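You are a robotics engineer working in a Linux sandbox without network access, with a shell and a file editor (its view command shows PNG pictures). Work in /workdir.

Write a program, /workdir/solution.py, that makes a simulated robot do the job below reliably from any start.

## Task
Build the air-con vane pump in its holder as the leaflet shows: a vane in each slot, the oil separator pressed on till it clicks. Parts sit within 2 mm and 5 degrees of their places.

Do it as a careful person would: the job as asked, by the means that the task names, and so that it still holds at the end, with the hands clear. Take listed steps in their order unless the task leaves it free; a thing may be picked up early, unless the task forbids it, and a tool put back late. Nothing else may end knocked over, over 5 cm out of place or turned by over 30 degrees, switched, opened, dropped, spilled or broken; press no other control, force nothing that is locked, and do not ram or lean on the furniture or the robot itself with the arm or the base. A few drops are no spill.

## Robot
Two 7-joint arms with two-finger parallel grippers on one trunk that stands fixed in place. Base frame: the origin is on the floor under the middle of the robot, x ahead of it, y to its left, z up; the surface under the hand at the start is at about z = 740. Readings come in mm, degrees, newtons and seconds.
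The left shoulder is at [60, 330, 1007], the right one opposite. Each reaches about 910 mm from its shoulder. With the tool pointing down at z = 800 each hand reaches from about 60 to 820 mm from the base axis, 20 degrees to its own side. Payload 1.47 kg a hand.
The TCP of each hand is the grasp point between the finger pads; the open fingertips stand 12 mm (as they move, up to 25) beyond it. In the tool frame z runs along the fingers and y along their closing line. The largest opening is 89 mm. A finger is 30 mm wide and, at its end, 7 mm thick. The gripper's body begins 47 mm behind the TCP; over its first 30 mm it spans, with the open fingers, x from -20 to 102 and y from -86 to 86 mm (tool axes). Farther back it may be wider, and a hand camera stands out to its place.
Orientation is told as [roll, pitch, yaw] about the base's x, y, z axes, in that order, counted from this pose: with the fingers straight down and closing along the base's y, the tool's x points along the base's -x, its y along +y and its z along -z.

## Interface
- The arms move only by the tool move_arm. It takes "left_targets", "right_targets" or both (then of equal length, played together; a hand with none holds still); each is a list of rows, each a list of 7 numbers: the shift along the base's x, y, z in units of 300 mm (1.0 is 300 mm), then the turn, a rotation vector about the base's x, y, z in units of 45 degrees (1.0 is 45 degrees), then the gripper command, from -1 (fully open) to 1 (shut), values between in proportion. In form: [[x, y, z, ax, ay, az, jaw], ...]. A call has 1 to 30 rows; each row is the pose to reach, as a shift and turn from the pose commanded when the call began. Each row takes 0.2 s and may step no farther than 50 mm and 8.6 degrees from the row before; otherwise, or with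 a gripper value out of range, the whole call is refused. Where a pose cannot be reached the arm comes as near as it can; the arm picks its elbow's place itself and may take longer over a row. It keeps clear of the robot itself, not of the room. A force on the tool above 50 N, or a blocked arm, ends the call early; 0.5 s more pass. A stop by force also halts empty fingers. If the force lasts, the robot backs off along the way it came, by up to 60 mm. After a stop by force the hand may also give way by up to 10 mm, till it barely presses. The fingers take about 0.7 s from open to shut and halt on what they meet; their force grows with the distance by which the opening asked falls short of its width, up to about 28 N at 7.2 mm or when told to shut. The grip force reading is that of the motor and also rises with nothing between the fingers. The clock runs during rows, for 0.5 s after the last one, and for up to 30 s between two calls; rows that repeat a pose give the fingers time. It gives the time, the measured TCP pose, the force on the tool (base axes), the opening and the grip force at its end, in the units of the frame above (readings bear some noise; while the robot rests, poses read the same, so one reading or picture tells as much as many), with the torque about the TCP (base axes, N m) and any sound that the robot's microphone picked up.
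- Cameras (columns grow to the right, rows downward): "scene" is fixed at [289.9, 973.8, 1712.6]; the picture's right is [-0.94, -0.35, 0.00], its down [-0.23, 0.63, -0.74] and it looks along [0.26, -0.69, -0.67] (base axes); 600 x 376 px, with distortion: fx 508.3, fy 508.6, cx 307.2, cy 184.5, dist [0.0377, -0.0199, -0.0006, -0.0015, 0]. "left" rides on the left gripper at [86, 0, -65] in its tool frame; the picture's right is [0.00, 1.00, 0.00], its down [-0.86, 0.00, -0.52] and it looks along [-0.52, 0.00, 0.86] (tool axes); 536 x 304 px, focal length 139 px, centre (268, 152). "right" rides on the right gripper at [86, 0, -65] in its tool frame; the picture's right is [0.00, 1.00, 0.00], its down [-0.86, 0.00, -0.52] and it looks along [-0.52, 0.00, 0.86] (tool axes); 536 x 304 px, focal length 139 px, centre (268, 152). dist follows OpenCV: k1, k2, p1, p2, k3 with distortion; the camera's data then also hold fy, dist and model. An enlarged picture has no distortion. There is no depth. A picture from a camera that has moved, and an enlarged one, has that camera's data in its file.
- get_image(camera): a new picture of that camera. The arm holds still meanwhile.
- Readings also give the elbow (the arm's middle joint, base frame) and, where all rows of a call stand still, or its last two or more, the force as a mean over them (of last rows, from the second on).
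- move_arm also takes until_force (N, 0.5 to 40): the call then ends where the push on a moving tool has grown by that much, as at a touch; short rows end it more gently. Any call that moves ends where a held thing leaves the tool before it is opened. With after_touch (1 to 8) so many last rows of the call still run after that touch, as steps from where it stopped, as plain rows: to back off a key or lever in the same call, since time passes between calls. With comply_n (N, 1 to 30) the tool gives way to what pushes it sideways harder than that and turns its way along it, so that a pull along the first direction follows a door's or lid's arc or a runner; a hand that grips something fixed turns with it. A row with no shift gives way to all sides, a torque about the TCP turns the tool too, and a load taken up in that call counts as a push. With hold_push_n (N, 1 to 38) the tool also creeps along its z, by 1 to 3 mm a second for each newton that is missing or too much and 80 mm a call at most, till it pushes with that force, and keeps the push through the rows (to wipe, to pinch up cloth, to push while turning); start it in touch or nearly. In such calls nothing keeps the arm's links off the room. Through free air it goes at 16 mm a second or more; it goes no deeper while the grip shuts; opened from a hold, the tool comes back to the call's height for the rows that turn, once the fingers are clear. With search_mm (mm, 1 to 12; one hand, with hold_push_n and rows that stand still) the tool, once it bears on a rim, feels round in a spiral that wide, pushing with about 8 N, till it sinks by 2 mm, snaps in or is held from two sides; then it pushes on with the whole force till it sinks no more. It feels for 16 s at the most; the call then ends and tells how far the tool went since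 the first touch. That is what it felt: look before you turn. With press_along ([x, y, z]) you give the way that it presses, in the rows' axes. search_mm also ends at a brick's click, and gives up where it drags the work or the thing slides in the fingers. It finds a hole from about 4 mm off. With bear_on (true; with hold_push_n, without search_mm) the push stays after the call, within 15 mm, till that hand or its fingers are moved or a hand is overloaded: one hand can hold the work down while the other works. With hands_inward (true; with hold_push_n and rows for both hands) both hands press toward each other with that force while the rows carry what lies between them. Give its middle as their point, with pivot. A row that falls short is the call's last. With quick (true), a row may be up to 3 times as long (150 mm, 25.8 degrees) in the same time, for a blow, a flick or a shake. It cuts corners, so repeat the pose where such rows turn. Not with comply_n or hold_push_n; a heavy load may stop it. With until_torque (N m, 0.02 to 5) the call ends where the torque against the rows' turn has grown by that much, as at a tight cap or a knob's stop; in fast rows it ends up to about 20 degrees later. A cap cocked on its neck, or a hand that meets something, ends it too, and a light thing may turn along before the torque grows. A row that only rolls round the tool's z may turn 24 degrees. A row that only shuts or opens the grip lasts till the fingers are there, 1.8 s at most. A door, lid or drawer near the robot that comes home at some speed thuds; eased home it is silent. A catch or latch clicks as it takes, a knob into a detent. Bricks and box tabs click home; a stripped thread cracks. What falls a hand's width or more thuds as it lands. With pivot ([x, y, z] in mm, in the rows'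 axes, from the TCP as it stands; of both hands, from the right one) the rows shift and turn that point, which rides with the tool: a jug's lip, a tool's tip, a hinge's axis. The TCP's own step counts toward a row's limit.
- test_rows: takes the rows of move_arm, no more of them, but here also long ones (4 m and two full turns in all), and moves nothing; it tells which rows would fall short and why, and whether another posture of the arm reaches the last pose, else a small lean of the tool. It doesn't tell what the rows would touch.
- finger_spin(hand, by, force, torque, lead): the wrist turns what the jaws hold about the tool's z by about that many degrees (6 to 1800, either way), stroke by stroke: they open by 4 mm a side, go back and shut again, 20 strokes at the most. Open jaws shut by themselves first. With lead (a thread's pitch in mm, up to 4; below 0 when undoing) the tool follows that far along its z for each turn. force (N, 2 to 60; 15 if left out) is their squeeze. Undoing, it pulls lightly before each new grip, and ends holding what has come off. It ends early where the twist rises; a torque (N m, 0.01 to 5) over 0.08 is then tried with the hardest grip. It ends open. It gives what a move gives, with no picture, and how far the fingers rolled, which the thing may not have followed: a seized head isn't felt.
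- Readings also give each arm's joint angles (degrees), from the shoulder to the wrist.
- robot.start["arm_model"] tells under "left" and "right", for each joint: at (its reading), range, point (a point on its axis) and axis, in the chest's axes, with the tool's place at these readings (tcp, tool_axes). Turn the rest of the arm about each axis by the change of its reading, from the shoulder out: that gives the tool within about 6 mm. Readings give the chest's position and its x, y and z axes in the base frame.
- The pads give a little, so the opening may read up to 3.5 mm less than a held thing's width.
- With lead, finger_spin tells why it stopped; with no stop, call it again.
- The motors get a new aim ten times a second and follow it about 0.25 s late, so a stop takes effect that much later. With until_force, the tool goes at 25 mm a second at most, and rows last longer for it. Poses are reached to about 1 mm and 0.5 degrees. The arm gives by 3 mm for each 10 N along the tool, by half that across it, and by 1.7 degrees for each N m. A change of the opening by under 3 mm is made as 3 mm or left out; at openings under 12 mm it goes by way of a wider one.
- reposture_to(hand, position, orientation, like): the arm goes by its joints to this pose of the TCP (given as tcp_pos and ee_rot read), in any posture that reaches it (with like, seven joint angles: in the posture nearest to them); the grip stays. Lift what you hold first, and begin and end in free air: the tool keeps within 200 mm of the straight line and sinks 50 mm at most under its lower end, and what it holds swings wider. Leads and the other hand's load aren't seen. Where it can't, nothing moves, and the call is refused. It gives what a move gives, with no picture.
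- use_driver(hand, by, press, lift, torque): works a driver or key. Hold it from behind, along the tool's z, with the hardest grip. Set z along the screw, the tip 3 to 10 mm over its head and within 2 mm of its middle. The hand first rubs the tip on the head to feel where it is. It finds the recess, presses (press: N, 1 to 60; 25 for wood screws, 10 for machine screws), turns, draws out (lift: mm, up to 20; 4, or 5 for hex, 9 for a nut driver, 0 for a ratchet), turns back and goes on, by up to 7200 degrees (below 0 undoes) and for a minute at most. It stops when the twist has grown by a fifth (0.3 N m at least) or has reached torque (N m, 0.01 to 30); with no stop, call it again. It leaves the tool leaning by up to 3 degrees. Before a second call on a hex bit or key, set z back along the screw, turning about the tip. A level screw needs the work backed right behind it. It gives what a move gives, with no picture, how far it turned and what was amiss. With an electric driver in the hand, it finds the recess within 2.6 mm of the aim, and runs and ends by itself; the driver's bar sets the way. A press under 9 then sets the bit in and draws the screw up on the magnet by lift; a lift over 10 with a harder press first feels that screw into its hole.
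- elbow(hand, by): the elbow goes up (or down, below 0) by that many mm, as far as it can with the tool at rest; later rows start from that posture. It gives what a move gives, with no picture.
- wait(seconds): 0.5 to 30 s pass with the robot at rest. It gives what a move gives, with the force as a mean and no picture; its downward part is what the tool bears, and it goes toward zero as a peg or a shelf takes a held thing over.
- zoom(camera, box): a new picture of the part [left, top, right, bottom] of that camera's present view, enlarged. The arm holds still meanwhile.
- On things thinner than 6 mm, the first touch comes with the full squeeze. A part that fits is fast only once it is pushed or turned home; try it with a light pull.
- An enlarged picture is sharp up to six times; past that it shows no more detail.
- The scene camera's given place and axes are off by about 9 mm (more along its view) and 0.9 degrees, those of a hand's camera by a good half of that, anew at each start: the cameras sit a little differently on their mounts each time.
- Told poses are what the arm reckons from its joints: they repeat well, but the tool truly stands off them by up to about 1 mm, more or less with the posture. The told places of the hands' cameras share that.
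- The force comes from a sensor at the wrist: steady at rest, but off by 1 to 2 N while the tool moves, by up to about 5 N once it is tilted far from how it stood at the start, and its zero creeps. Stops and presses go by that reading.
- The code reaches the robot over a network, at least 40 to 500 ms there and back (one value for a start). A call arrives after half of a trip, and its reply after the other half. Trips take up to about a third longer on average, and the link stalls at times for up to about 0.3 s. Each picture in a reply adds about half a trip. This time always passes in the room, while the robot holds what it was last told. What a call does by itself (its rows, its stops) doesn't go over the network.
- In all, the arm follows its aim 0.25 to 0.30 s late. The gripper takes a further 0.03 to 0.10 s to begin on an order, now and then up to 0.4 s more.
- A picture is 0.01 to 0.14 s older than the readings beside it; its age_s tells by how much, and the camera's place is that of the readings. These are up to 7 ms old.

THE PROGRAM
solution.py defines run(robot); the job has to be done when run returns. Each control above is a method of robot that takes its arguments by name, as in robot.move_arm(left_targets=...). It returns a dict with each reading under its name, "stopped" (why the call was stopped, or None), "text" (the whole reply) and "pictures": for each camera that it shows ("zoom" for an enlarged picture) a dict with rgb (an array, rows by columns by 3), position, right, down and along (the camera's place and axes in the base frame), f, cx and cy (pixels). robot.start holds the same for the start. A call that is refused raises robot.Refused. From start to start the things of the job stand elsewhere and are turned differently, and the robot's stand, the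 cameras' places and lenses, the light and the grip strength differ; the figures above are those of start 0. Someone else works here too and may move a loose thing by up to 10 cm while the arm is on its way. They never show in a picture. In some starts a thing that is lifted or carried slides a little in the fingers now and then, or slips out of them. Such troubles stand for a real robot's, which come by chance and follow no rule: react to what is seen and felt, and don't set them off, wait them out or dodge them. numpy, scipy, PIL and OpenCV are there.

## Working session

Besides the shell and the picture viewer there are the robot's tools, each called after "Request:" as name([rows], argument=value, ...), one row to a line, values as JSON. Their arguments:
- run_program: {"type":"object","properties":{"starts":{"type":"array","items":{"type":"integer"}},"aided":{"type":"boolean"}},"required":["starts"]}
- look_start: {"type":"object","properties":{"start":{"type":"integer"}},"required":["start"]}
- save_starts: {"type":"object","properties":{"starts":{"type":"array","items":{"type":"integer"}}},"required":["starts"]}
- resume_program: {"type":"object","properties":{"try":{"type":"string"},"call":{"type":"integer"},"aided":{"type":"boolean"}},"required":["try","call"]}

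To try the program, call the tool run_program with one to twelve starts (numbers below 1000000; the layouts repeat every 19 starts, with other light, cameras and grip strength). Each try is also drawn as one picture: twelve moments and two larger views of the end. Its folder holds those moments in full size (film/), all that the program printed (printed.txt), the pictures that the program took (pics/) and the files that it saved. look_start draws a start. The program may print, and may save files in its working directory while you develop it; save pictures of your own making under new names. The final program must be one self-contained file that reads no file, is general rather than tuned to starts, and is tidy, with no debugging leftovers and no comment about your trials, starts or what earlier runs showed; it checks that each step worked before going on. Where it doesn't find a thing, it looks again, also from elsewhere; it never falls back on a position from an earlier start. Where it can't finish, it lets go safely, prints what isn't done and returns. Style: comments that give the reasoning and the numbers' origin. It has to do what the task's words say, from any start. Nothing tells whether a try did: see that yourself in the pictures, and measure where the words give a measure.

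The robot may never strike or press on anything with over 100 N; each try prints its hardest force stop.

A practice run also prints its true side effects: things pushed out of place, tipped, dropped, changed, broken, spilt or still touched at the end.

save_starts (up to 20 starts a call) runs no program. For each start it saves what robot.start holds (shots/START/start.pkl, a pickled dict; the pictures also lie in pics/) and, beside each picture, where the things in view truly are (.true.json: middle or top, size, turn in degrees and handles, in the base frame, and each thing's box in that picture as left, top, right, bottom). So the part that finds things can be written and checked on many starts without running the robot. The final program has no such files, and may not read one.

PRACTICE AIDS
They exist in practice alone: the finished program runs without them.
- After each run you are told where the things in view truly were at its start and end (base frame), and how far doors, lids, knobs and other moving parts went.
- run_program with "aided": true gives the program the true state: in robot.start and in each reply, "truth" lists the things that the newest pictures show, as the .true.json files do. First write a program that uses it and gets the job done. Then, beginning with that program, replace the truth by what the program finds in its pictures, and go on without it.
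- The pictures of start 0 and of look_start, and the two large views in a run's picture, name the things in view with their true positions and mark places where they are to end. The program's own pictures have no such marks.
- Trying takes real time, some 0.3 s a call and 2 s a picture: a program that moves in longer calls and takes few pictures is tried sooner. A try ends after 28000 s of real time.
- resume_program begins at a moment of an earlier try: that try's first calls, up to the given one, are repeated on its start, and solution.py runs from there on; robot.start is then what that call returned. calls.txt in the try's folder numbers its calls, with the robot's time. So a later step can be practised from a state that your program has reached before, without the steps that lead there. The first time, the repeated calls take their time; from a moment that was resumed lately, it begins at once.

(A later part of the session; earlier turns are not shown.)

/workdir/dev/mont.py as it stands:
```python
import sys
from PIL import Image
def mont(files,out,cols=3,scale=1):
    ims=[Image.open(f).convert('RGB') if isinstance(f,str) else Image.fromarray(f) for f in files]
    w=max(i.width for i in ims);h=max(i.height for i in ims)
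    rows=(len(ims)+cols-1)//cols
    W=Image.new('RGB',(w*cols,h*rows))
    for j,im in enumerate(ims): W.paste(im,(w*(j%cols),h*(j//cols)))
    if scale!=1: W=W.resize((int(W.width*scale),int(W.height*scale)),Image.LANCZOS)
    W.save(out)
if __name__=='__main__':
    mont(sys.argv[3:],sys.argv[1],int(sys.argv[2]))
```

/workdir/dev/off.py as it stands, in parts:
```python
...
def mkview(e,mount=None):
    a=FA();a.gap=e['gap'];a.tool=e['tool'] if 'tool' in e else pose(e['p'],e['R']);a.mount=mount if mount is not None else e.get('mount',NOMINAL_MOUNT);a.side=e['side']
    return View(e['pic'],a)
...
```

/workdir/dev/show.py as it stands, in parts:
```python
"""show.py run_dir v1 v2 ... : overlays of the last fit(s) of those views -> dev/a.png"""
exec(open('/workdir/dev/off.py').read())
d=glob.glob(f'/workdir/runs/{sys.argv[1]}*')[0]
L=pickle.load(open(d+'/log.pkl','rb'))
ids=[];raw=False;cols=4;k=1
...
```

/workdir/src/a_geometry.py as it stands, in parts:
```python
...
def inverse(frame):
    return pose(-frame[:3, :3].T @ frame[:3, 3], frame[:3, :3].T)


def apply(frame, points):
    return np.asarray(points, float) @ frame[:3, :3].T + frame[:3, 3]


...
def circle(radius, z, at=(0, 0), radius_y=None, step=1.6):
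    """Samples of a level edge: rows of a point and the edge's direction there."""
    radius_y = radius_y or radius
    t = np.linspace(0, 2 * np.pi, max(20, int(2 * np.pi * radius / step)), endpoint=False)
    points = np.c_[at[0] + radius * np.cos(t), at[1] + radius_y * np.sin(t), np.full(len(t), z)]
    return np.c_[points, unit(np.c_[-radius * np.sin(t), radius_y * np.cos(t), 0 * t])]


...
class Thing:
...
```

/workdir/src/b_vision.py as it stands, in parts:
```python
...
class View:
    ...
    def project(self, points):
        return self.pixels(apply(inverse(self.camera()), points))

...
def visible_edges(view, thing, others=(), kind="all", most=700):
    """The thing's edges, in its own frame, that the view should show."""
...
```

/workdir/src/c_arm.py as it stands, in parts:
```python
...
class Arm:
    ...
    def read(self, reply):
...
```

```bash
cd /workdir; cat runs/011*/log.txt | cut -c1-250 | grep -v "force on the tool changed"
```

```text
[18s c9 v3] calib left [651.22  89.77 794.13] 0.91
[23s c12 v4] calib left [647.2   93.88 797.31] 0.88
[28s c15 v5] calib left [647.41  90.23 798.57] 0.90
[33s c18 v6] calib left [647.41  90.24 798.08] 0.87
[39s c21 v7] calib left [647.37  90.19 798.1 ] 0.88
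[40s c23 v8] mount left [ 3.22  3.15 -3.75] [ 0.31  0.01 -0.03] [647.28  90.08 797.95] 0.04 0.91 [-0.08 -0.09] 0.59
[49s c28 v9] calib right [647.34  93.04 798.8 ] 0.80
[52s c31 v10] calib right [647.77  93.03 797.73] 0.80
[57s c34 v11] calib right [647.25  89.77 798.09] 0.78
[62s c38 v12] calib right [646.47  90.58 798.11] 0.80
[66s c41 v13] calib right [646.39  90.81 798.08] 0.83
[68s c43 v14] mount right [-2.01 -0.99  0.7 ] [-0.05 -0.13 -0.28] [646.43  90.76 798.03] 0.19 0.84 [-0.03 -0.05] 0.68
[73s c48 v16] patch [763.81 -52.34 780.  ] 4602 (0.81 [767.45 -49.45 765.68] 0.00 ['rear plate'])
[77s c50 v17] patch [ 769.23 -156.9   780.  ] 1058 (0.85 [ 771.66 -157.55  770.16] 0.00 ['oil separator'])
[89s c56 v19] patch [702.44 349.35 780.  ] 3238 (0.93 [702.04 347.63 770.75] 0.00 ['cylinder'])
[93s c58 v20] patch [500.09 206.96 780.  ] 262 (0.83 [510.82 214.34 787.68] 0.00 ['rotor'])
[93s c58 v20] plan dowel pin 1 left [ 0.    0.   61.87] 180.00 0
[98s c61 v21] measure dowel pin 1 [631.93 205.29 751.98] [ 0.01 -0.29  0.19] 0.74
[107s c69 v21] gripped dowel pin 1 5.70 6 [ 0.3 -0.3 -0.1]
[109s c70 v21] lifted 5.70 [ 0.2  0.  -0.5] [-0.01  0.02 -0.01]
[113s c73 v22] pump [-0.17 -0.34 -0.13  0.    0.   -0.12] 0.78
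[113s c73 v22] in hand [[-0.03  0.13 -0.02] |  [-0.01  0.16 -0.  ]] 0.64 free [[-2.34  0.06  3.77] |  [-0.22  2.74 -0.01]] 0.69 apart 0.20 5.70 [ 0.1  0.1 -0.5]
[121s c81 v22] down 0 [ 0.41 -0.04  3.94 -0.08 -0.25  0.02] [ 1.  -0.5 -0.4] [ 0.02 -0.06  0.  ] short 3.94
[127s c86 v23] pump [-0.14  0.13 -0.24  0.    0.    0.08] 0.91
[127s c86 v23] inspect dowel pin 1 0.90 [-0.16  0.28  2.89  0.11  0.51 -0.  ] 0.87
[132s c90 v23] touch [ 0.16  0.37  3.98  0.    0.   -0.2 ]
[134s c91 v23] press 5 [ 0.36 -0.13  3.68  0.07 -0.12  0.3 ] [-0.3  0.2  5.4] None
[136s c92 v23] press 9 [-0.74 -0.13  3.48 -0.08 -0.29  0.3 ] [ 0.  -0.3  8.5] None
[138s c93 v23] press 13 [ 0.36 -0.33  2.68 -0.22 -0.04 -0.2 ] [ 0.1 -0.2 12.7] None
[140s c94 v23] press 17 [ 0.06 -0.23  1.58 -0.19  0.05 -0.2 ] [-0.4 -0.1 16.9] None
[142s c95 v23] press 21 [-0.04 -0.73  0.88  0.19 -0.05  0.3 ] [-0.3 -0.5 21.1] None
[144s c96 v23] press 25 [ 0.06  0.07 -0.72 -0.12 -0.07 -0.3 ] [ 0.  -0.6 23.8] None
[145s c97 v23] press 29 [-0.04 -0.13 -3.42  0.    0.    0.  ] [ 0.2 -0.6 28.9] None
[147s c98 v23] press 33 [ 0.46 -0.13 -3.72  0.04 -0.22  0.  ] [-0.5  0.4 33.4] None
[149s c99 v23] press 36 [ 0.46 -0.13 -3.72  0.17 -0.15  0.  ] [ 0.3 -0.3 36.5] None
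[151s c100 v23] press 38 [ 0.76 -0.13 -3.72  0.17  0.26 -0.  ] [-0.3  0.3 38.1] None
[153s c101 v23] press 38 [-0.34  0.17 -3.72 -0.12 -0.07 -0.  ] [ 1.2 -0.2 37.2] None
[155s c102 v23] pressed [ 3.98  3.68  3.48  2.68  1.58  0.88 -0.72 -3.42 -3.72 -3.72 -3.72 -3.72] 0
[158s c106 v24] pump [-0.01 -0.16 -0.21  0.    0.    0.12] 0.93
[158s c106 v24] inspect dowel pin 1 0.80 [ 0.15  0.05  0.1   0.05 -0.32 -0.  ] 0.69
[158s c106 v24] plan dowel pin 2 left [ 0.    0.   61.87] 180.00 0
[162s c109 v25] measure dowel pin 2 [577.09 205.41 751.99] [ 0.07 -0.38  0.19] 0.78
[171s c117 v25] gripped dowel pin 2 6.00 6 [ 0.1 -0.2  0.1]
[173s c118 v25] lifted 6.00 [ 0.   0.1 -0.2] [-0.02  0.    0.  ]
[177s c121 v26] pump [ 1.05  0.35  0.13  0.    0.   -0.19] 0.74
[177s c121 v26] in hand [[ 0.33  0.06  0.02] |  [-0.47  0.02  0.  ]] 0.79 free [[-1.37 -0.13  3.18] |  [-0.42  2.15 -0.01]] 0.85 apart 0.33 6.00 [ 0.   0.2 -0.4]
[185s c129 v26] down 0 [ 0.22 -0.26  4.63 -0.12 -0.07 -0.06] [ 0.7 -0.5 -0.1] [-0.04 -0.08  0.  ] short 4.63
[191s c134 v27] pump [-0.19 -0.05  0.06  0.    0.   -0.13] 0.74
[191s c134 v27] inspect dowel pin 2 0.90 [-0.    0.14  4.03  0.58 -0.08 -0.  ] 0.81
[198s c140 v27] touch [ 0.2   0.37  3.9   0.53 -0.08 -0.3 ]
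[200s c141 v27] press 5 [ 0.2   0.07  3.8   0.22 -0.01 -0.2 ] [0.3 0.1 4.8] None
[202s c142 v27] press 9 [ 0.2  -0.63  3.9   0.02 -0.36 -0.3 ] [ 0.  -0.6  9.3] None
[204s c143 v27] press 13 [-0.5  -0.93  2.8  -0.36 -0.02  0.2 ] [-0.3 -0.7 12.4] None
[205s c144 v27] press 17 [ 0.   -0.53  1.9  -0.14 -0.04  0.1 ] [-0.3 -1.  16.3] None
[207s c145 v27] press 21 [-0.3  -0.73  0.9   0.09 -0.05 -0.  ] [-0.2 -1.5 21.2] None
[209s c146 v27] press 25 [ 0.3  -0.83 -0.9   0.06  0.31  0.  ] [-0.2 -1.3 24.1] None
[211s c147 v27] press 29 [ 0.2  -0.13 -3.4   0.05  0.09 -0.  ] [-1.8 -0.3 29.6] None
[213s c148 v27] press 33 [ 0.3  -0.23 -3.4  -0.1  -0.17  0.  ] [-1.  -0.7 32.9] None
[215s c149 v27] press 36 [ 0.5  -0.33 -3.4  -0.04  0.14  0.  ] [-1.5  0.3 37.3] None
[216s c150 v27] press 38 [-0.2  -0.33 -3.5  -0.14 -0.04 -0.  ] [-0.4 -0.1 38.8] None
[218s c151 v27] press 38 [-1.   -0.23 -3.4  -0.22  0.01 -0.1 ] [-0.4 -1.4 37.3] None
[220s c152 v27] pressed [ 3.9  3.8  3.9  2.8  1.9  0.9 -0.9 -3.4 -3.4 -3.4 -3.5 -3.4] 0
[224s c156 v28] pump [-0.05 -0.16  0.05  0.    0.   -0.05] 0.77
[224s c156 v28] inspect dowel pin 2 0.82 [-0.07  1.04 -0.58  2.51  0.06  0.  ] 0.68
[228s c159 v29] measure cylinder [702.21 347.57 752.63] [-0.   -0.   50.13] 0.94
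[228s c159 v29] plan cylinder left [-32.49  10.97  38.13] 180.00 0
[234s c162 v30] measure cylinder [702.36 347.49 752.18] [ 0.    0.   50.36] 0.79
[245s c170 v30] gripped cylinder 23.70 23.56 [ 0.7 -0.2 -0.2]
[246s c171 v30] lifted 23.70 [ 0.5  0.8 -4.6] [-0.11  0.16  0.01]
[251s c174 v31] pump [ 0.34 -0.33  0.06  0.    0.   -0.08] 0.78
[254s c177 v32] in hand [[-0.14  0.29  0.34] |  [-0.47 -0.08  0.51]] 0.76 free [[-0.26  0.06  0.68] |  [-0.08 -0.04  0.87]] 0.81 apart 0.23 23.70 [ 0.   0.1 -4. ]
[260s c180 v32] down 0 [-0.28 -0.02  1.35  0.02  0.17 -0.13] [-3.2  1.3  3.5] [ 0.04  0.25 -0.01] short 1.35
[266s c185 v33] pump [ 0.09  0.44  0.01  0.    0.   -0.18] 0.66
[266s c185 v33] inspect cylinder 0.91 [ 0.06 -0.27  0.45 -0.16  0.03 -0.01] 0.81
[270s c188 v34] measure rotor [511.17 214.26 740.7 ] [-0.   -0.   62.61] 0.85
[270s c188 v34] plan rotor left [  0.     0.   103.16] 180.00 0
[277s c191 v35] measure rotor [511.3  214.06 740.45] [-0.   -0.   62.47] 0.77
[287s c199 v35] gripped rotor 14.10 14 [ 0.2 -0.4  0.1]
[289s c200 v35] lifted 14.10 [-0.2 -0.1 -5.4] [ 0.02 -0.01  0.  ]
[293s c203 v36] pump [-0.22 -0.36 -0.05  0.    0.   -0.08] 0.77
[293s c203 v36] in hand [[ 0.26  0.03 -0.02] |  [-0.05  0.05 -0.06]] 0.88 free [[ 0.37  0.02 -0.16] |  [-0.05  0.07  0.05]] 0.87 apart 0.08 14.10 [ 0.1 -0.2 -5.4]
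[304s c211 v36] down 0 [-0.04 -0.18  0.73 -0.17 -0.31  0.11] [-0.7  0.1  2.7] [ 0.11  0.07 -0.01] short 0.73
[310s c216 v37] pump [ 0.06  0.06  0.07  0.    0.   -0.41] 0.66
[310s c216 v37] inspect rotor 0.89 [-0.04  0.05  0.28 -0.03 -0.22  0.03] 0.74
[310s c216 v37] plan vane 1 left [ 6.    0.   48.75] 180.00 14
[317s c219 v38] measure vane 1 [597.22  -9.85 752.04] [ 0.05 -0.14 90.44] 0.90
[327s c227 v38] gripped vane 1 3.90 4 [ 0.4 -0.2 -0.1]
[328s c228 v38] lifted 3.90 [ 0.1  0.2 -0.5] [-0.03  0.02  0.01]
[333s c231 v39] pump [-0.18 -0.22  0.01  0.    0.   -0.04] 0.80
[333s c231 v39] rotor [ 0.01 -0.    0.   -0.    0.    0.02] 0.90
[333s c231 v39] in hand [[-0.2  -0.42 -0.  ] |  [-0.3  -0.01  1.74]] 0.76 free [[ -7.98  -0.67   9.43] |  [  0.69 -29.13   1.85]] 0.81 apart 18.52 3.90 [ 0.1  0.1 -0.2]
[344s c235 v40] slid [[-0.04 -0.4  -1.55] |  [-0.54 -0.82  1.63]] 0.58
[349s c238 v40] down 0 [ 0.28  0.3  17.78 -0.08 -0.16 -0.18] [ 0.1 -0.1  0. ] [0.02 0.01 0.01] short -0.22
[354s c243 v41] pump [ 0.03 -0.06  0.13  0.    0.   -0.06] 0.64
[354s c243 v41] rotor [ 0.    0.04  0.   -0.   -0.    0.39] 0.77
[354s c243 v41] inspect vane 1 0.82 [-0.1   0.04 -0.08 -0.06 -0.08 -0.  ] 0.89
[354s c243 v41] plan vane 2 left [ 6.    0.   48.75] 180.00 14
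[361s c246 v42] measure vane 2 [596.75 -47.73 752.03] [ 0.68  0.46 90.33] 0.75
[370s c254 v42] gripped vane 2 3.90 4 [ 0.  -0.3  0. ]
[372s c255 v42] lifted 3.90 [ 0.1  0.  -0.4] [0.01 0.01 0.01]
[376s c258 v43] pump [ 0.16  0.25  0.03  0.    0.   -0.29] 0.74
[376s c258 v43] rotor [ 0.05 -0.06  0.   -0.    0.    0.03] 0.75
[376s c258 v43] in hand [[-0.03 -0.14 -0.01] |  [-0.11  0.05  1.35]] 0.63 free [[ 1.58 -0.03  3.89] |  [-0.72 11.78  1.78]] 0.74 apart 3.18 3.90 [0.3 0.2 0. ]
[383s c262 v44] slid [[ 1.22 -0.09  0.15] |  [-0.16  0.67  1.63]] 0.51
[391s c270 v44] down 0 [ 0.01  0.07 34.94 -0.27 -0.17 -0.06] [-0.1  0.   0.3] [-0.06 -0.01  0.  ] short 18.94
[394s c273 v45] pump [-0.24 -0.03  0.03  0.    0.   -0.06] 0.74
[394s c273 v45] rotor [ 0.03 -0.06  0.   -0.    0.    0.11] 0.77
[394s c273 v45] in hand [[-0.   -0.03  0.02] |  [-0.36 -0.02  1.22]] 0.78 free [[ 0.05  0.05  5.51] |  [-0.69  9.14  0.91]] 0.79 apart 2.80 3.90 [ 0.2 -0.1 -0.3]
[400s c277 v46] slid [[-0.02 -0.04  0.14] |  [-0.42  0.07  1.53]] 0.58
[408s c285 v46] down 1 [ 0.34  0.41 34.47  0.05 -0.02 -0.03] [-0.3 -0.1  0.2] [-0.07  0.01  0.  ] short 18.47
[413s c289 v46] down 2 [ 0.24 -0.08 34.37  0.05 -0.02 -0.03] [-0.2 -0.1  0.1] [-0.01 -0.02  0.01] short 18.37
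[421s c298 v46] down 3 [ 0.35 -0.51 34.27 -0.11 -0.14  0.17] [0.  0.1 0.3] [-0.01  0.03  0.01] short 18.27
[430s c307 v46] down 4 [ 0.13  0.93 34.78 -0.33 -0.19 -0.33] [0.9 0.8 0.7] [ 0.05 -0.04  0.  ] short 18.78
[438s c316 v46] down 5 [ 0.36  0.28 35.75  0.02  0.34 -0.13] [ 0.1  0.1 -0.1] [-0.02  0.02  0.01] short 19.75
[447s c325 v46] down 6 [ 0.05  0.32 34.37 -0.1  -0.15  0.17] [-0.1 -0.3  0.1] [-0.02  0.04  0.  ] short 18.37
[454s c332 v46] down 7 [ 0.03 -0.1  16.37  0.02 -0.16  0.27] [-0.1  0.1  0. ] [-0.02 -0.01  0.01] short 0.37
[460s c337 v47] pump [ 0.19  0.08  0.02  0.    0.   -0.  ] 0.61
[460s c337 v47] rotor [ 0.12 -0.09  0.   -0.   -0.    0.47] 0.69
[460s c337 v47] inspect vane 2 0.84 [ 0.13 -0.2   2.69  0.02 -0.02  0.  ] 0.63
[460s c337 v47] plan vane 3 left [ 6.    0.   48.75] 180.00 26
[471s c340 v48] measure vane 3 [596.82 -85.73 752.04] [ 0.72  0.33 90.07] 0.73
[482s c348 v48] gripped vane 3 3.90 4 [0.  0.3 0.1]
[483s c349 v48] lifted 3.90 [-0.1  0.1 -0.3] [-0.02  0.    0.  ]
[490s c352 v49] pump [-0.08 -0.16 -0.02  0.    0.   -0.24] 0.74
[490s c352 v49] rotor [ 0.07  0.03  0.   -0.    0.    0.3 ] 0.69
[490s c352 v49] in hand [[-0.16 -0.32 -0.01] |  [-0.63 -0.01  1.98]] 0.76 free [[ 1.56 -0.23  2.92] |  [-0.9  13.65  1.92]] 0.79 apart 2.79 3.90 [-0.1  0.3 -0.1]
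[501s c356 v50] slid [[ 0.78 -0.26 -0.87] |  [-0.81  2.37  1.91]] 0.55
[509s c364 v50] down 0 [ 0.57  0.39 26.29 -0.06  0.02  0.18] [0.1 0.3 0.3] [-0.03  0.04  0.01] short 0.29
[515s c369 v51] pump [-0.23 -0.02  0.14  0.    0.   -0.07] 0.68
[515s c369 v51] rotor [ 0.05 -0.01  0.    0.    0.    0.41] 0.70
[515s c369 v51] inspect vane 3 0.83 [-0.05 -0.1   0.14  0.04  0.01  0.  ] 0.77
[515s c369 v51] plan vane 4 left [-4.06  0.   50.6 ] 172.00 14
[532s c372 v52] measure vane 4 [ 597.74 -124.16  752.08] [-0.8  -0.57 89.75] 0.73
[543s c380 v52] gripped vane 4 3.90 4 [0.3 0.2 0.4]
[544s c381 v52] lifted 3.90 [0.2 0.2 0. ] [-0.03  0.03  0.  ]
[549s c384 v53] pump [-0.19  0.23 -0.02  0.    0.    0.58] 0.73
[549s c384 v53] rotor [-0.01 -0.06  0.    0.    0.    0.03] 0.77
[549s c384 v53] in hand [[-0.28 -0.16 -0.02] |  [-0.01  0.03  1.16]] 0.57 free [[ -6.99  -0.19  12.6 ] |  [  0.22 -30.45   1.79]] 0.84 apart 20.85 3.90 [0.2 0.3 0.2]
[555s c388 v54] slid [[ 0.22 -0.07 -1.04] |  [-0.58  2.01  1.94]] 0.59
[564s c396 v54] down 0 [ 0.43 -0.06 20.88  0.32  0.15 -0.22] [0.2 0.2 0.6] [ 0.01 -0.02  0.  ] short 0.88
[569s c401 v55] pump [0.28 0.26 0.07 0.   0.   0.13] 0.64
[569s c401 v55] rotor [ 0.   -0.07  0.    0.    0.   -0.01] 0.57
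[569s c401 v55] inspect vane 4 0.77 [ 0.1  -0.   -0.03 -0.    0.07 -0.  ] 0.95
[569s c401 v55] plan vane 5 left [-0.68  0.   51.93] 164.00 20
[581s c404 v56] measure vane 5 [ 596.84 -161.68  752.04] [ 0.43  0.53 90.41] 0.77
[591s c412 v56] gripped vane 5 3.90 4 [ 0.2 -0.2  0.4]
[592s c413 v56] lifted 3.90 [0.2 0.  0.3] [ 0.02  0.03 -0.01]
[598s c416 v57] pump [ 0.05 -0.51 -0.07  0.    0.   -0.1 ] 0.64
[598s c416 v57] rotor [ 0.08 -0.01  0.   -0.   -0.    0.35] 0.60
[598s c416 v57] in hand [[-0.4  -0.23 -0.05] |  [ 0.07  0.01 -0.47]] 0.48 free [[ 1.03 -0.09  9.28] |  [-0.01 -8.95  1.65]] 0.71 apart 14.98 3.90 [0.  0.1 0.1]
[606s c420 v58] slid [[-3.75  0.15 12.82] |  [-0.54  0.2   0.21]] 0.49
[616s c428 v58] down 0 [-0.2  -0.21 13.76  0.11 -0.23 -0.09] [0.1 0.4 0.3] [-0.01  0.02 -0.01] short -0.24
[621s c433 v59] pump [-0.14  0.09 -0.    0.    0.    0.  ] 0.71
[621s c433 v59] rotor [ 0.04  0.02  0.    0.   -0.   -0.  ] 0.70
[621s c433 v59] inspect vane 5 0.87 [ 0.29  0.04  2.85 -0.01  0.02 -0.  ] 0.66
[630s c437 v60] measure rear plate [767.61 -49.59 752.48] [-0.    0.   15.09] 0.76
[630s c437 v60] plan rear plate right [ 0.37  0.22 42.41] 156.00 0
[635s c440 v61] measure rear plate [767.71 -49.6  752.45] [-0.  -0.  15.1] 0.85
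[645s c448 v61] gripped rear plate 32.10 32 [0.2 0.6 0.3]
[647s c449 v61] lifted 32.10 [-0.1  0.2 -2.2] [-0.07  0.01 -0.03]
[651s c452 v62] pump [-0.98  1.33 -0.02  0.    0.   -0.06] 0.55
[651s c452 v62] rotor [0.   0.12 0.   0.   0.   0.14] 0.55
[654s c455 v63] in hand [[-0.03 -0.03 -0.06] |  [-0.04 -0.15  0.96]] 0.73 free [[-0.03 -0.02 -0.08] |  [-0.09 -0.26  0.96]] 0.74 apart 0.04 32.10 [-0.1  0.5 -2. ]
[660s c460 v63] down 0 [ 0.53 -0.47 -0.06  0.2   0.17  0.33] [ 0.4 -0.7  2.8] [ 0.09  0.11 -0.03] short -0.06
[666s c465 v64] pump [ 0.19  0.08  0.    0.    0.   -0.09] 0.65
[666s c465 v64] rotor [-0. -0.  0.  0. -0.  0.] 0.51
[666s c465 v64] inspect rear plate 0.90 [-0.08 -0.41  0.58  0.01  0.05  0.82] 0.83
[672s c469 v65] measure oil separator [ 772.03 -157.82  752.33] [-0.   -0.   -0.01] 0.78
[672s c469 v65] plan oil separator right [ 3.73  1.   31.29] 164.00 0
[682s c473 v66] measure oil separator [ 771.93 -157.56  752.37] [ 0.   -0.   -0.18] 0.80
[692s c481 v66] gripped oil separator 39.60 40 [-0.1  0.5  0.5]
[693s c482 v66] lifted 39.60 [ 0.   0.5 -0.6] [-0.09  0.01 -0.02]
[698s c485 v67] pump [-0.02 -0.18 -0.02  0.    0.   -0.01] 0.60
[698s c485 v67] in hand [[-0.07 -0.06  0.07] |  [ 0.11  0.26  0.  ]] 0.72 free [[-0.03 -0.08  0.19] |  [ 0.15  0.81 -0.  ]] 0.76 apart 0.19 39.60 [-0.4  0.   0.1]
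[707s c493 v67] down 0 [ 0.26  0.02  1.36  0.04 -0.04  0.26] [0.  0.3 0.4] [-0.07  0.03 -0.01] short 1.36
[712s c498 v68] pump [ 0.2  -0.16 -0.05  0.    0.    0.01] 0.59
[712s c498 v68] inspect oil separator 0.87 [-0.08 -0.08  1.34  0.1   0.01 -0.  ] 0.82
[720s c504 v68] touch [ 0.65  0.22  1.45  0.13  0.27 -0.42]
[722s c505 v68] press 5 [-0.15 -0.38  1.25  0.35 -0.08  0.16] [1.1 0.9 4.6] None
[724s c506 v68] press 9 [-0.35 -0.18  0.95 -0.06 -0.35  0.12] [1.3 1.  8.5] None
[726s c507 v68] press 13 [-0.05  0.32  0.45 -0.    0.    0.1 ] [-0.1  0.1 13. ] None
[728s c508 v68] press 17 [-0.05  0.32  0.25  0.14 -0.    0.03] [ 0.1 -0.1 16.5] None
[729s c509 v68]    # move_arm heard: snap
[729s c509 v68] press 21 [ 0.25 -0.08 -0.75 -0.14  0.14  0.1 ] [-0.7  0.1 21. ] None
[731s c510 v68] press 25 [ 0.05 -0.18 -0.75  0.01 -0.28  0.04] [ 1.6  1.  23.8] None
[733s c511 v68] press 29 [ 0.15  0.02 -0.95 -0.2  -0.2  -0.38] [-0.4 -0.6 29.5] None
[735s c512 v68] press 33 [ 0.25 -0.08 -0.95  0.   -0.   -0.3 ] [ 1.6  0.2 32.9] None
[737s c513 v68]    # move_arm stops so far: 1 stopped in row 6 (right hand): the arm was blocked; the commanded pose is now the measured one
[737s c513 v68] press 36 [ 0.65  0.42  0.05 -0.07  0.21  0.03] [-2.  -0.8  4. ] stopped in row 6 (right hand): the arm was blocked; the commanded pose is now the measured one
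[739s c514 v68]    # move_arm stops so far: 1
[739s c514 v68] pressed [ 1.45  1.25  0.95  0.45  0.25 -0.75 -0.75 -0.95 -0.95  0.05] 0
[740s c515 v68]    # move_arm stops so far: 1
[742s c516 v68]    # move_arm stops so far: 1
[743s c517 v68]    # wait stops so far: 1
[743s c518 v69] pump [ 0.04  0.1  -0.01  0.    0.   -0.06] 0.58
[743s c518 v69] inspect oil separator 0.87 [-0.06 -0.09  0.57  0.1   0.02 -0.  ] 0.76
[747s c519 v69]    # move_arm stops so far: 1
[747s c519 v69] end; cpu 80.85 elbow min y -383.90
```

View /workdir/runs/011_start0/film.png

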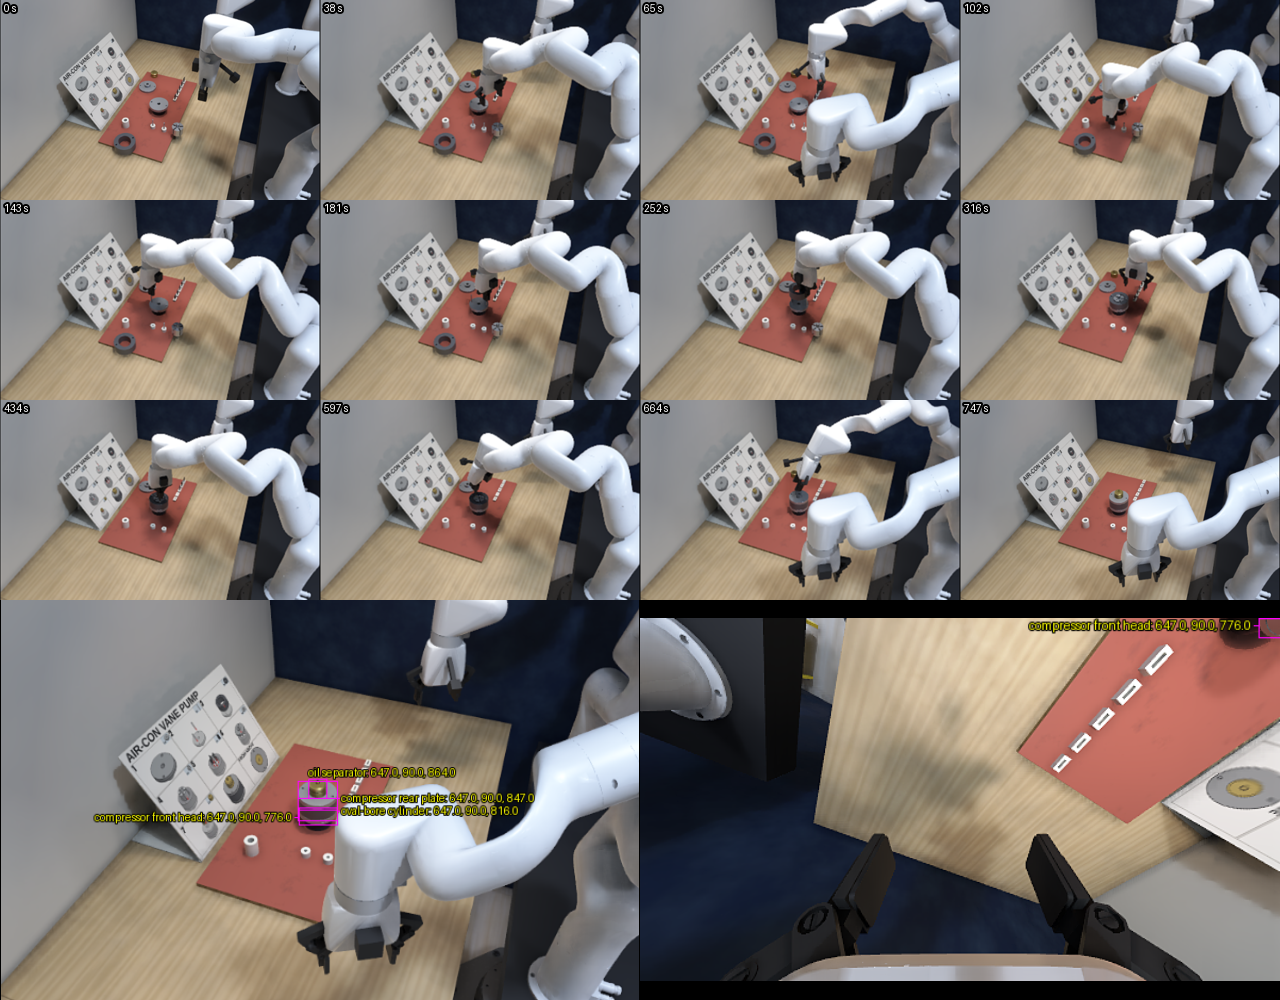

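```bash
cd /workdir
python3 dev/show.py 011 39-47 c3 raw
```

```text
(no output)
```

View /workdir/dev/a.png

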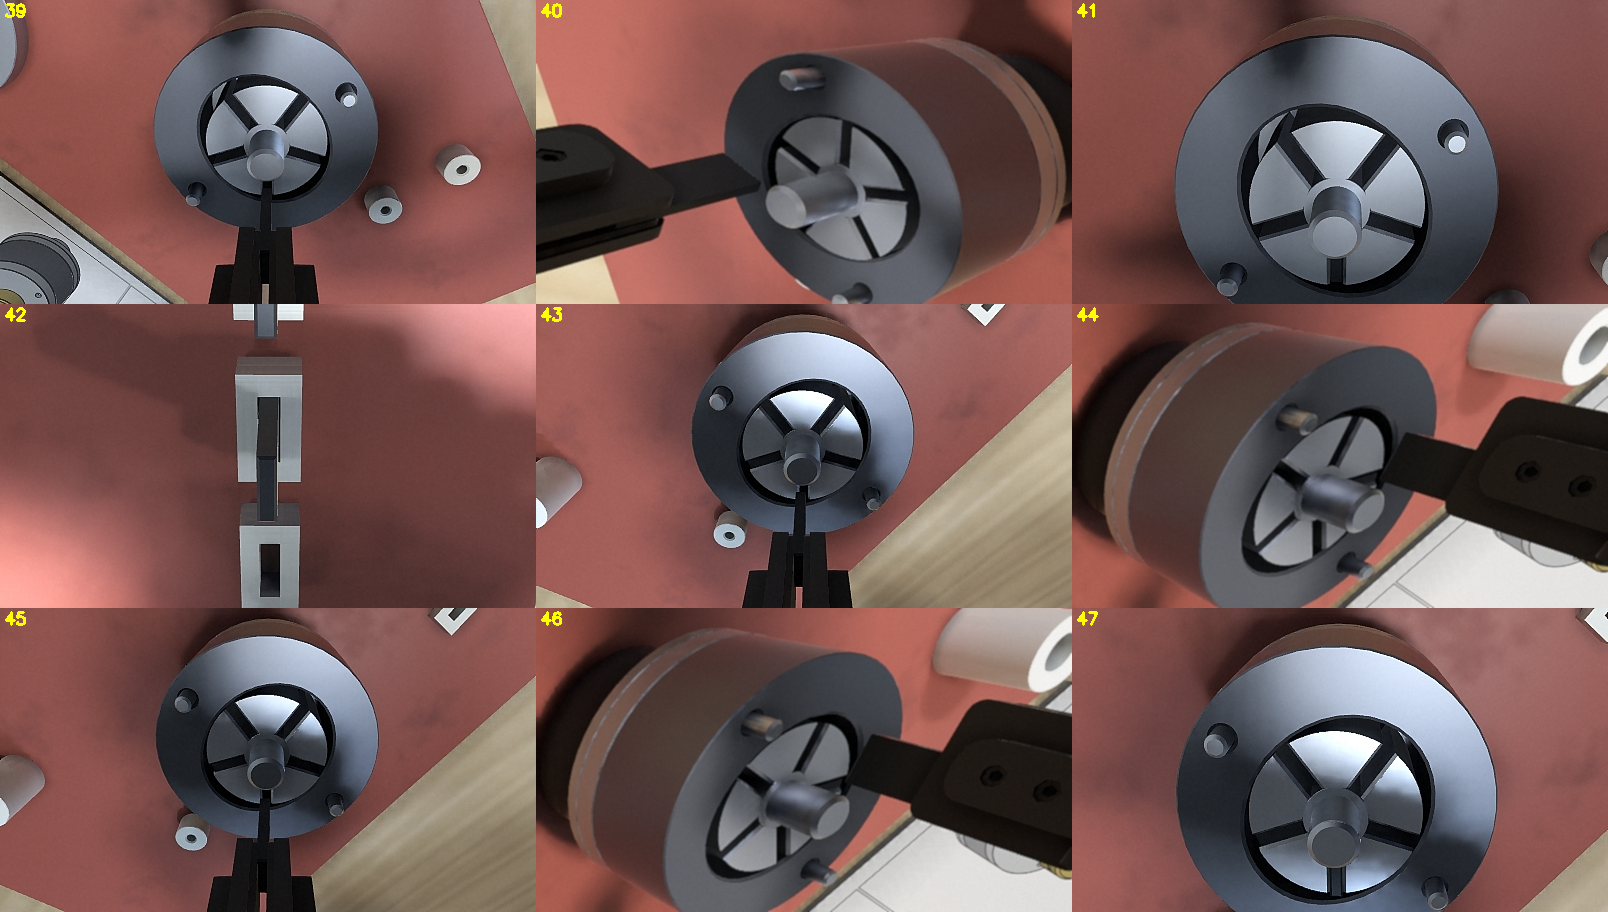

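```bash
cd /workdir; cat > dev/crop.py <<'E'
"""crop.py run gamma k  v:x0,y0,x1,y1 ... -> dev/a.png (brightened crops; suffix o = overlay)"""
exec(open('/workdir/dev/off.py').read())
d=glob.glob(f'/workdir/runs/{sys.argv[1]}*')[0];L=pickle.load(open(d+'/log.pkl','rb'))
g=float(sys.argv[2]);k=int(sys.argv[3]);ims=[]
for a in sys.argv[4:]:
    i,b=a.split(':');ov=b.endswith('o');x0,y0,x1,y1=map(int,b.rstrip('o').split(','))
    e=L[int(i)];v=mkview(e)
    im=cv2.resize((255*(v.rgb/255.)**g).astype(np.uint8),None,fx=k,fy=k,interpolation=cv2.INTER_CUBIC)
    if ov:
        last={f['before'][0][0]:f for f in e['fits']}
        for f,c in zip(last.values(),[(0,255,0),(0,200,255),(255,255,0),(255,0,255)]):
            mv=f['after']@inverse(f['before'][0][1])
            ts=[Thing('',globals()[n],mv@p) for n,p in f['before']];os_=[Thing('',globals()[n],p) for n,p in f['others']]
            for t in ts:
                for p in v.project(apply(t.pose,visible_edges(v,t,[*ts,*os_])[:,:3])):
                    cv2.circle(im,tuple(np.round((p+.5)*k*16-8).astype(int)),14,c,-1,cv2.LINE_AA,4)
    im=im[y0*k:y1*k,x0*k:x1*k].copy();cv2.putText(im,i,(4,16),0,.55,(255,255,0),2);ims.append(im)
W=1700;rows=[];row=[]
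for im in ims:
    if sum(x.shape[1] for x in row)+im.shape[1]>W and row: rows.append(row);row=[]
    row.append(im)
rows.append(row)
out=np.zeros((sum(max(x.shape[0] for x in r) for r in rows),max(sum(x.shape[1] for x in r) for r in rows),3),np.uint8);y=0
for r in rows:
    x=0
    for im in r: out[y:y+im.shape[0],x:x+im.shape[1]]=im;x+=im.shape[1]
    y+=max(x.shape[0] for x in r)
cv2.imwrite('/workdir/dev/a.png',out[...,::-1])
E
python3 dev/crop.py 011 0.45 3 42:220,40,320,240 42:220,40,320,240o 40:90,110,260,240 40:90,110,260,240o 41:180,100,350,300 47:180,100,350,300 59:180,80,380,300
```

```text
(no output)
```

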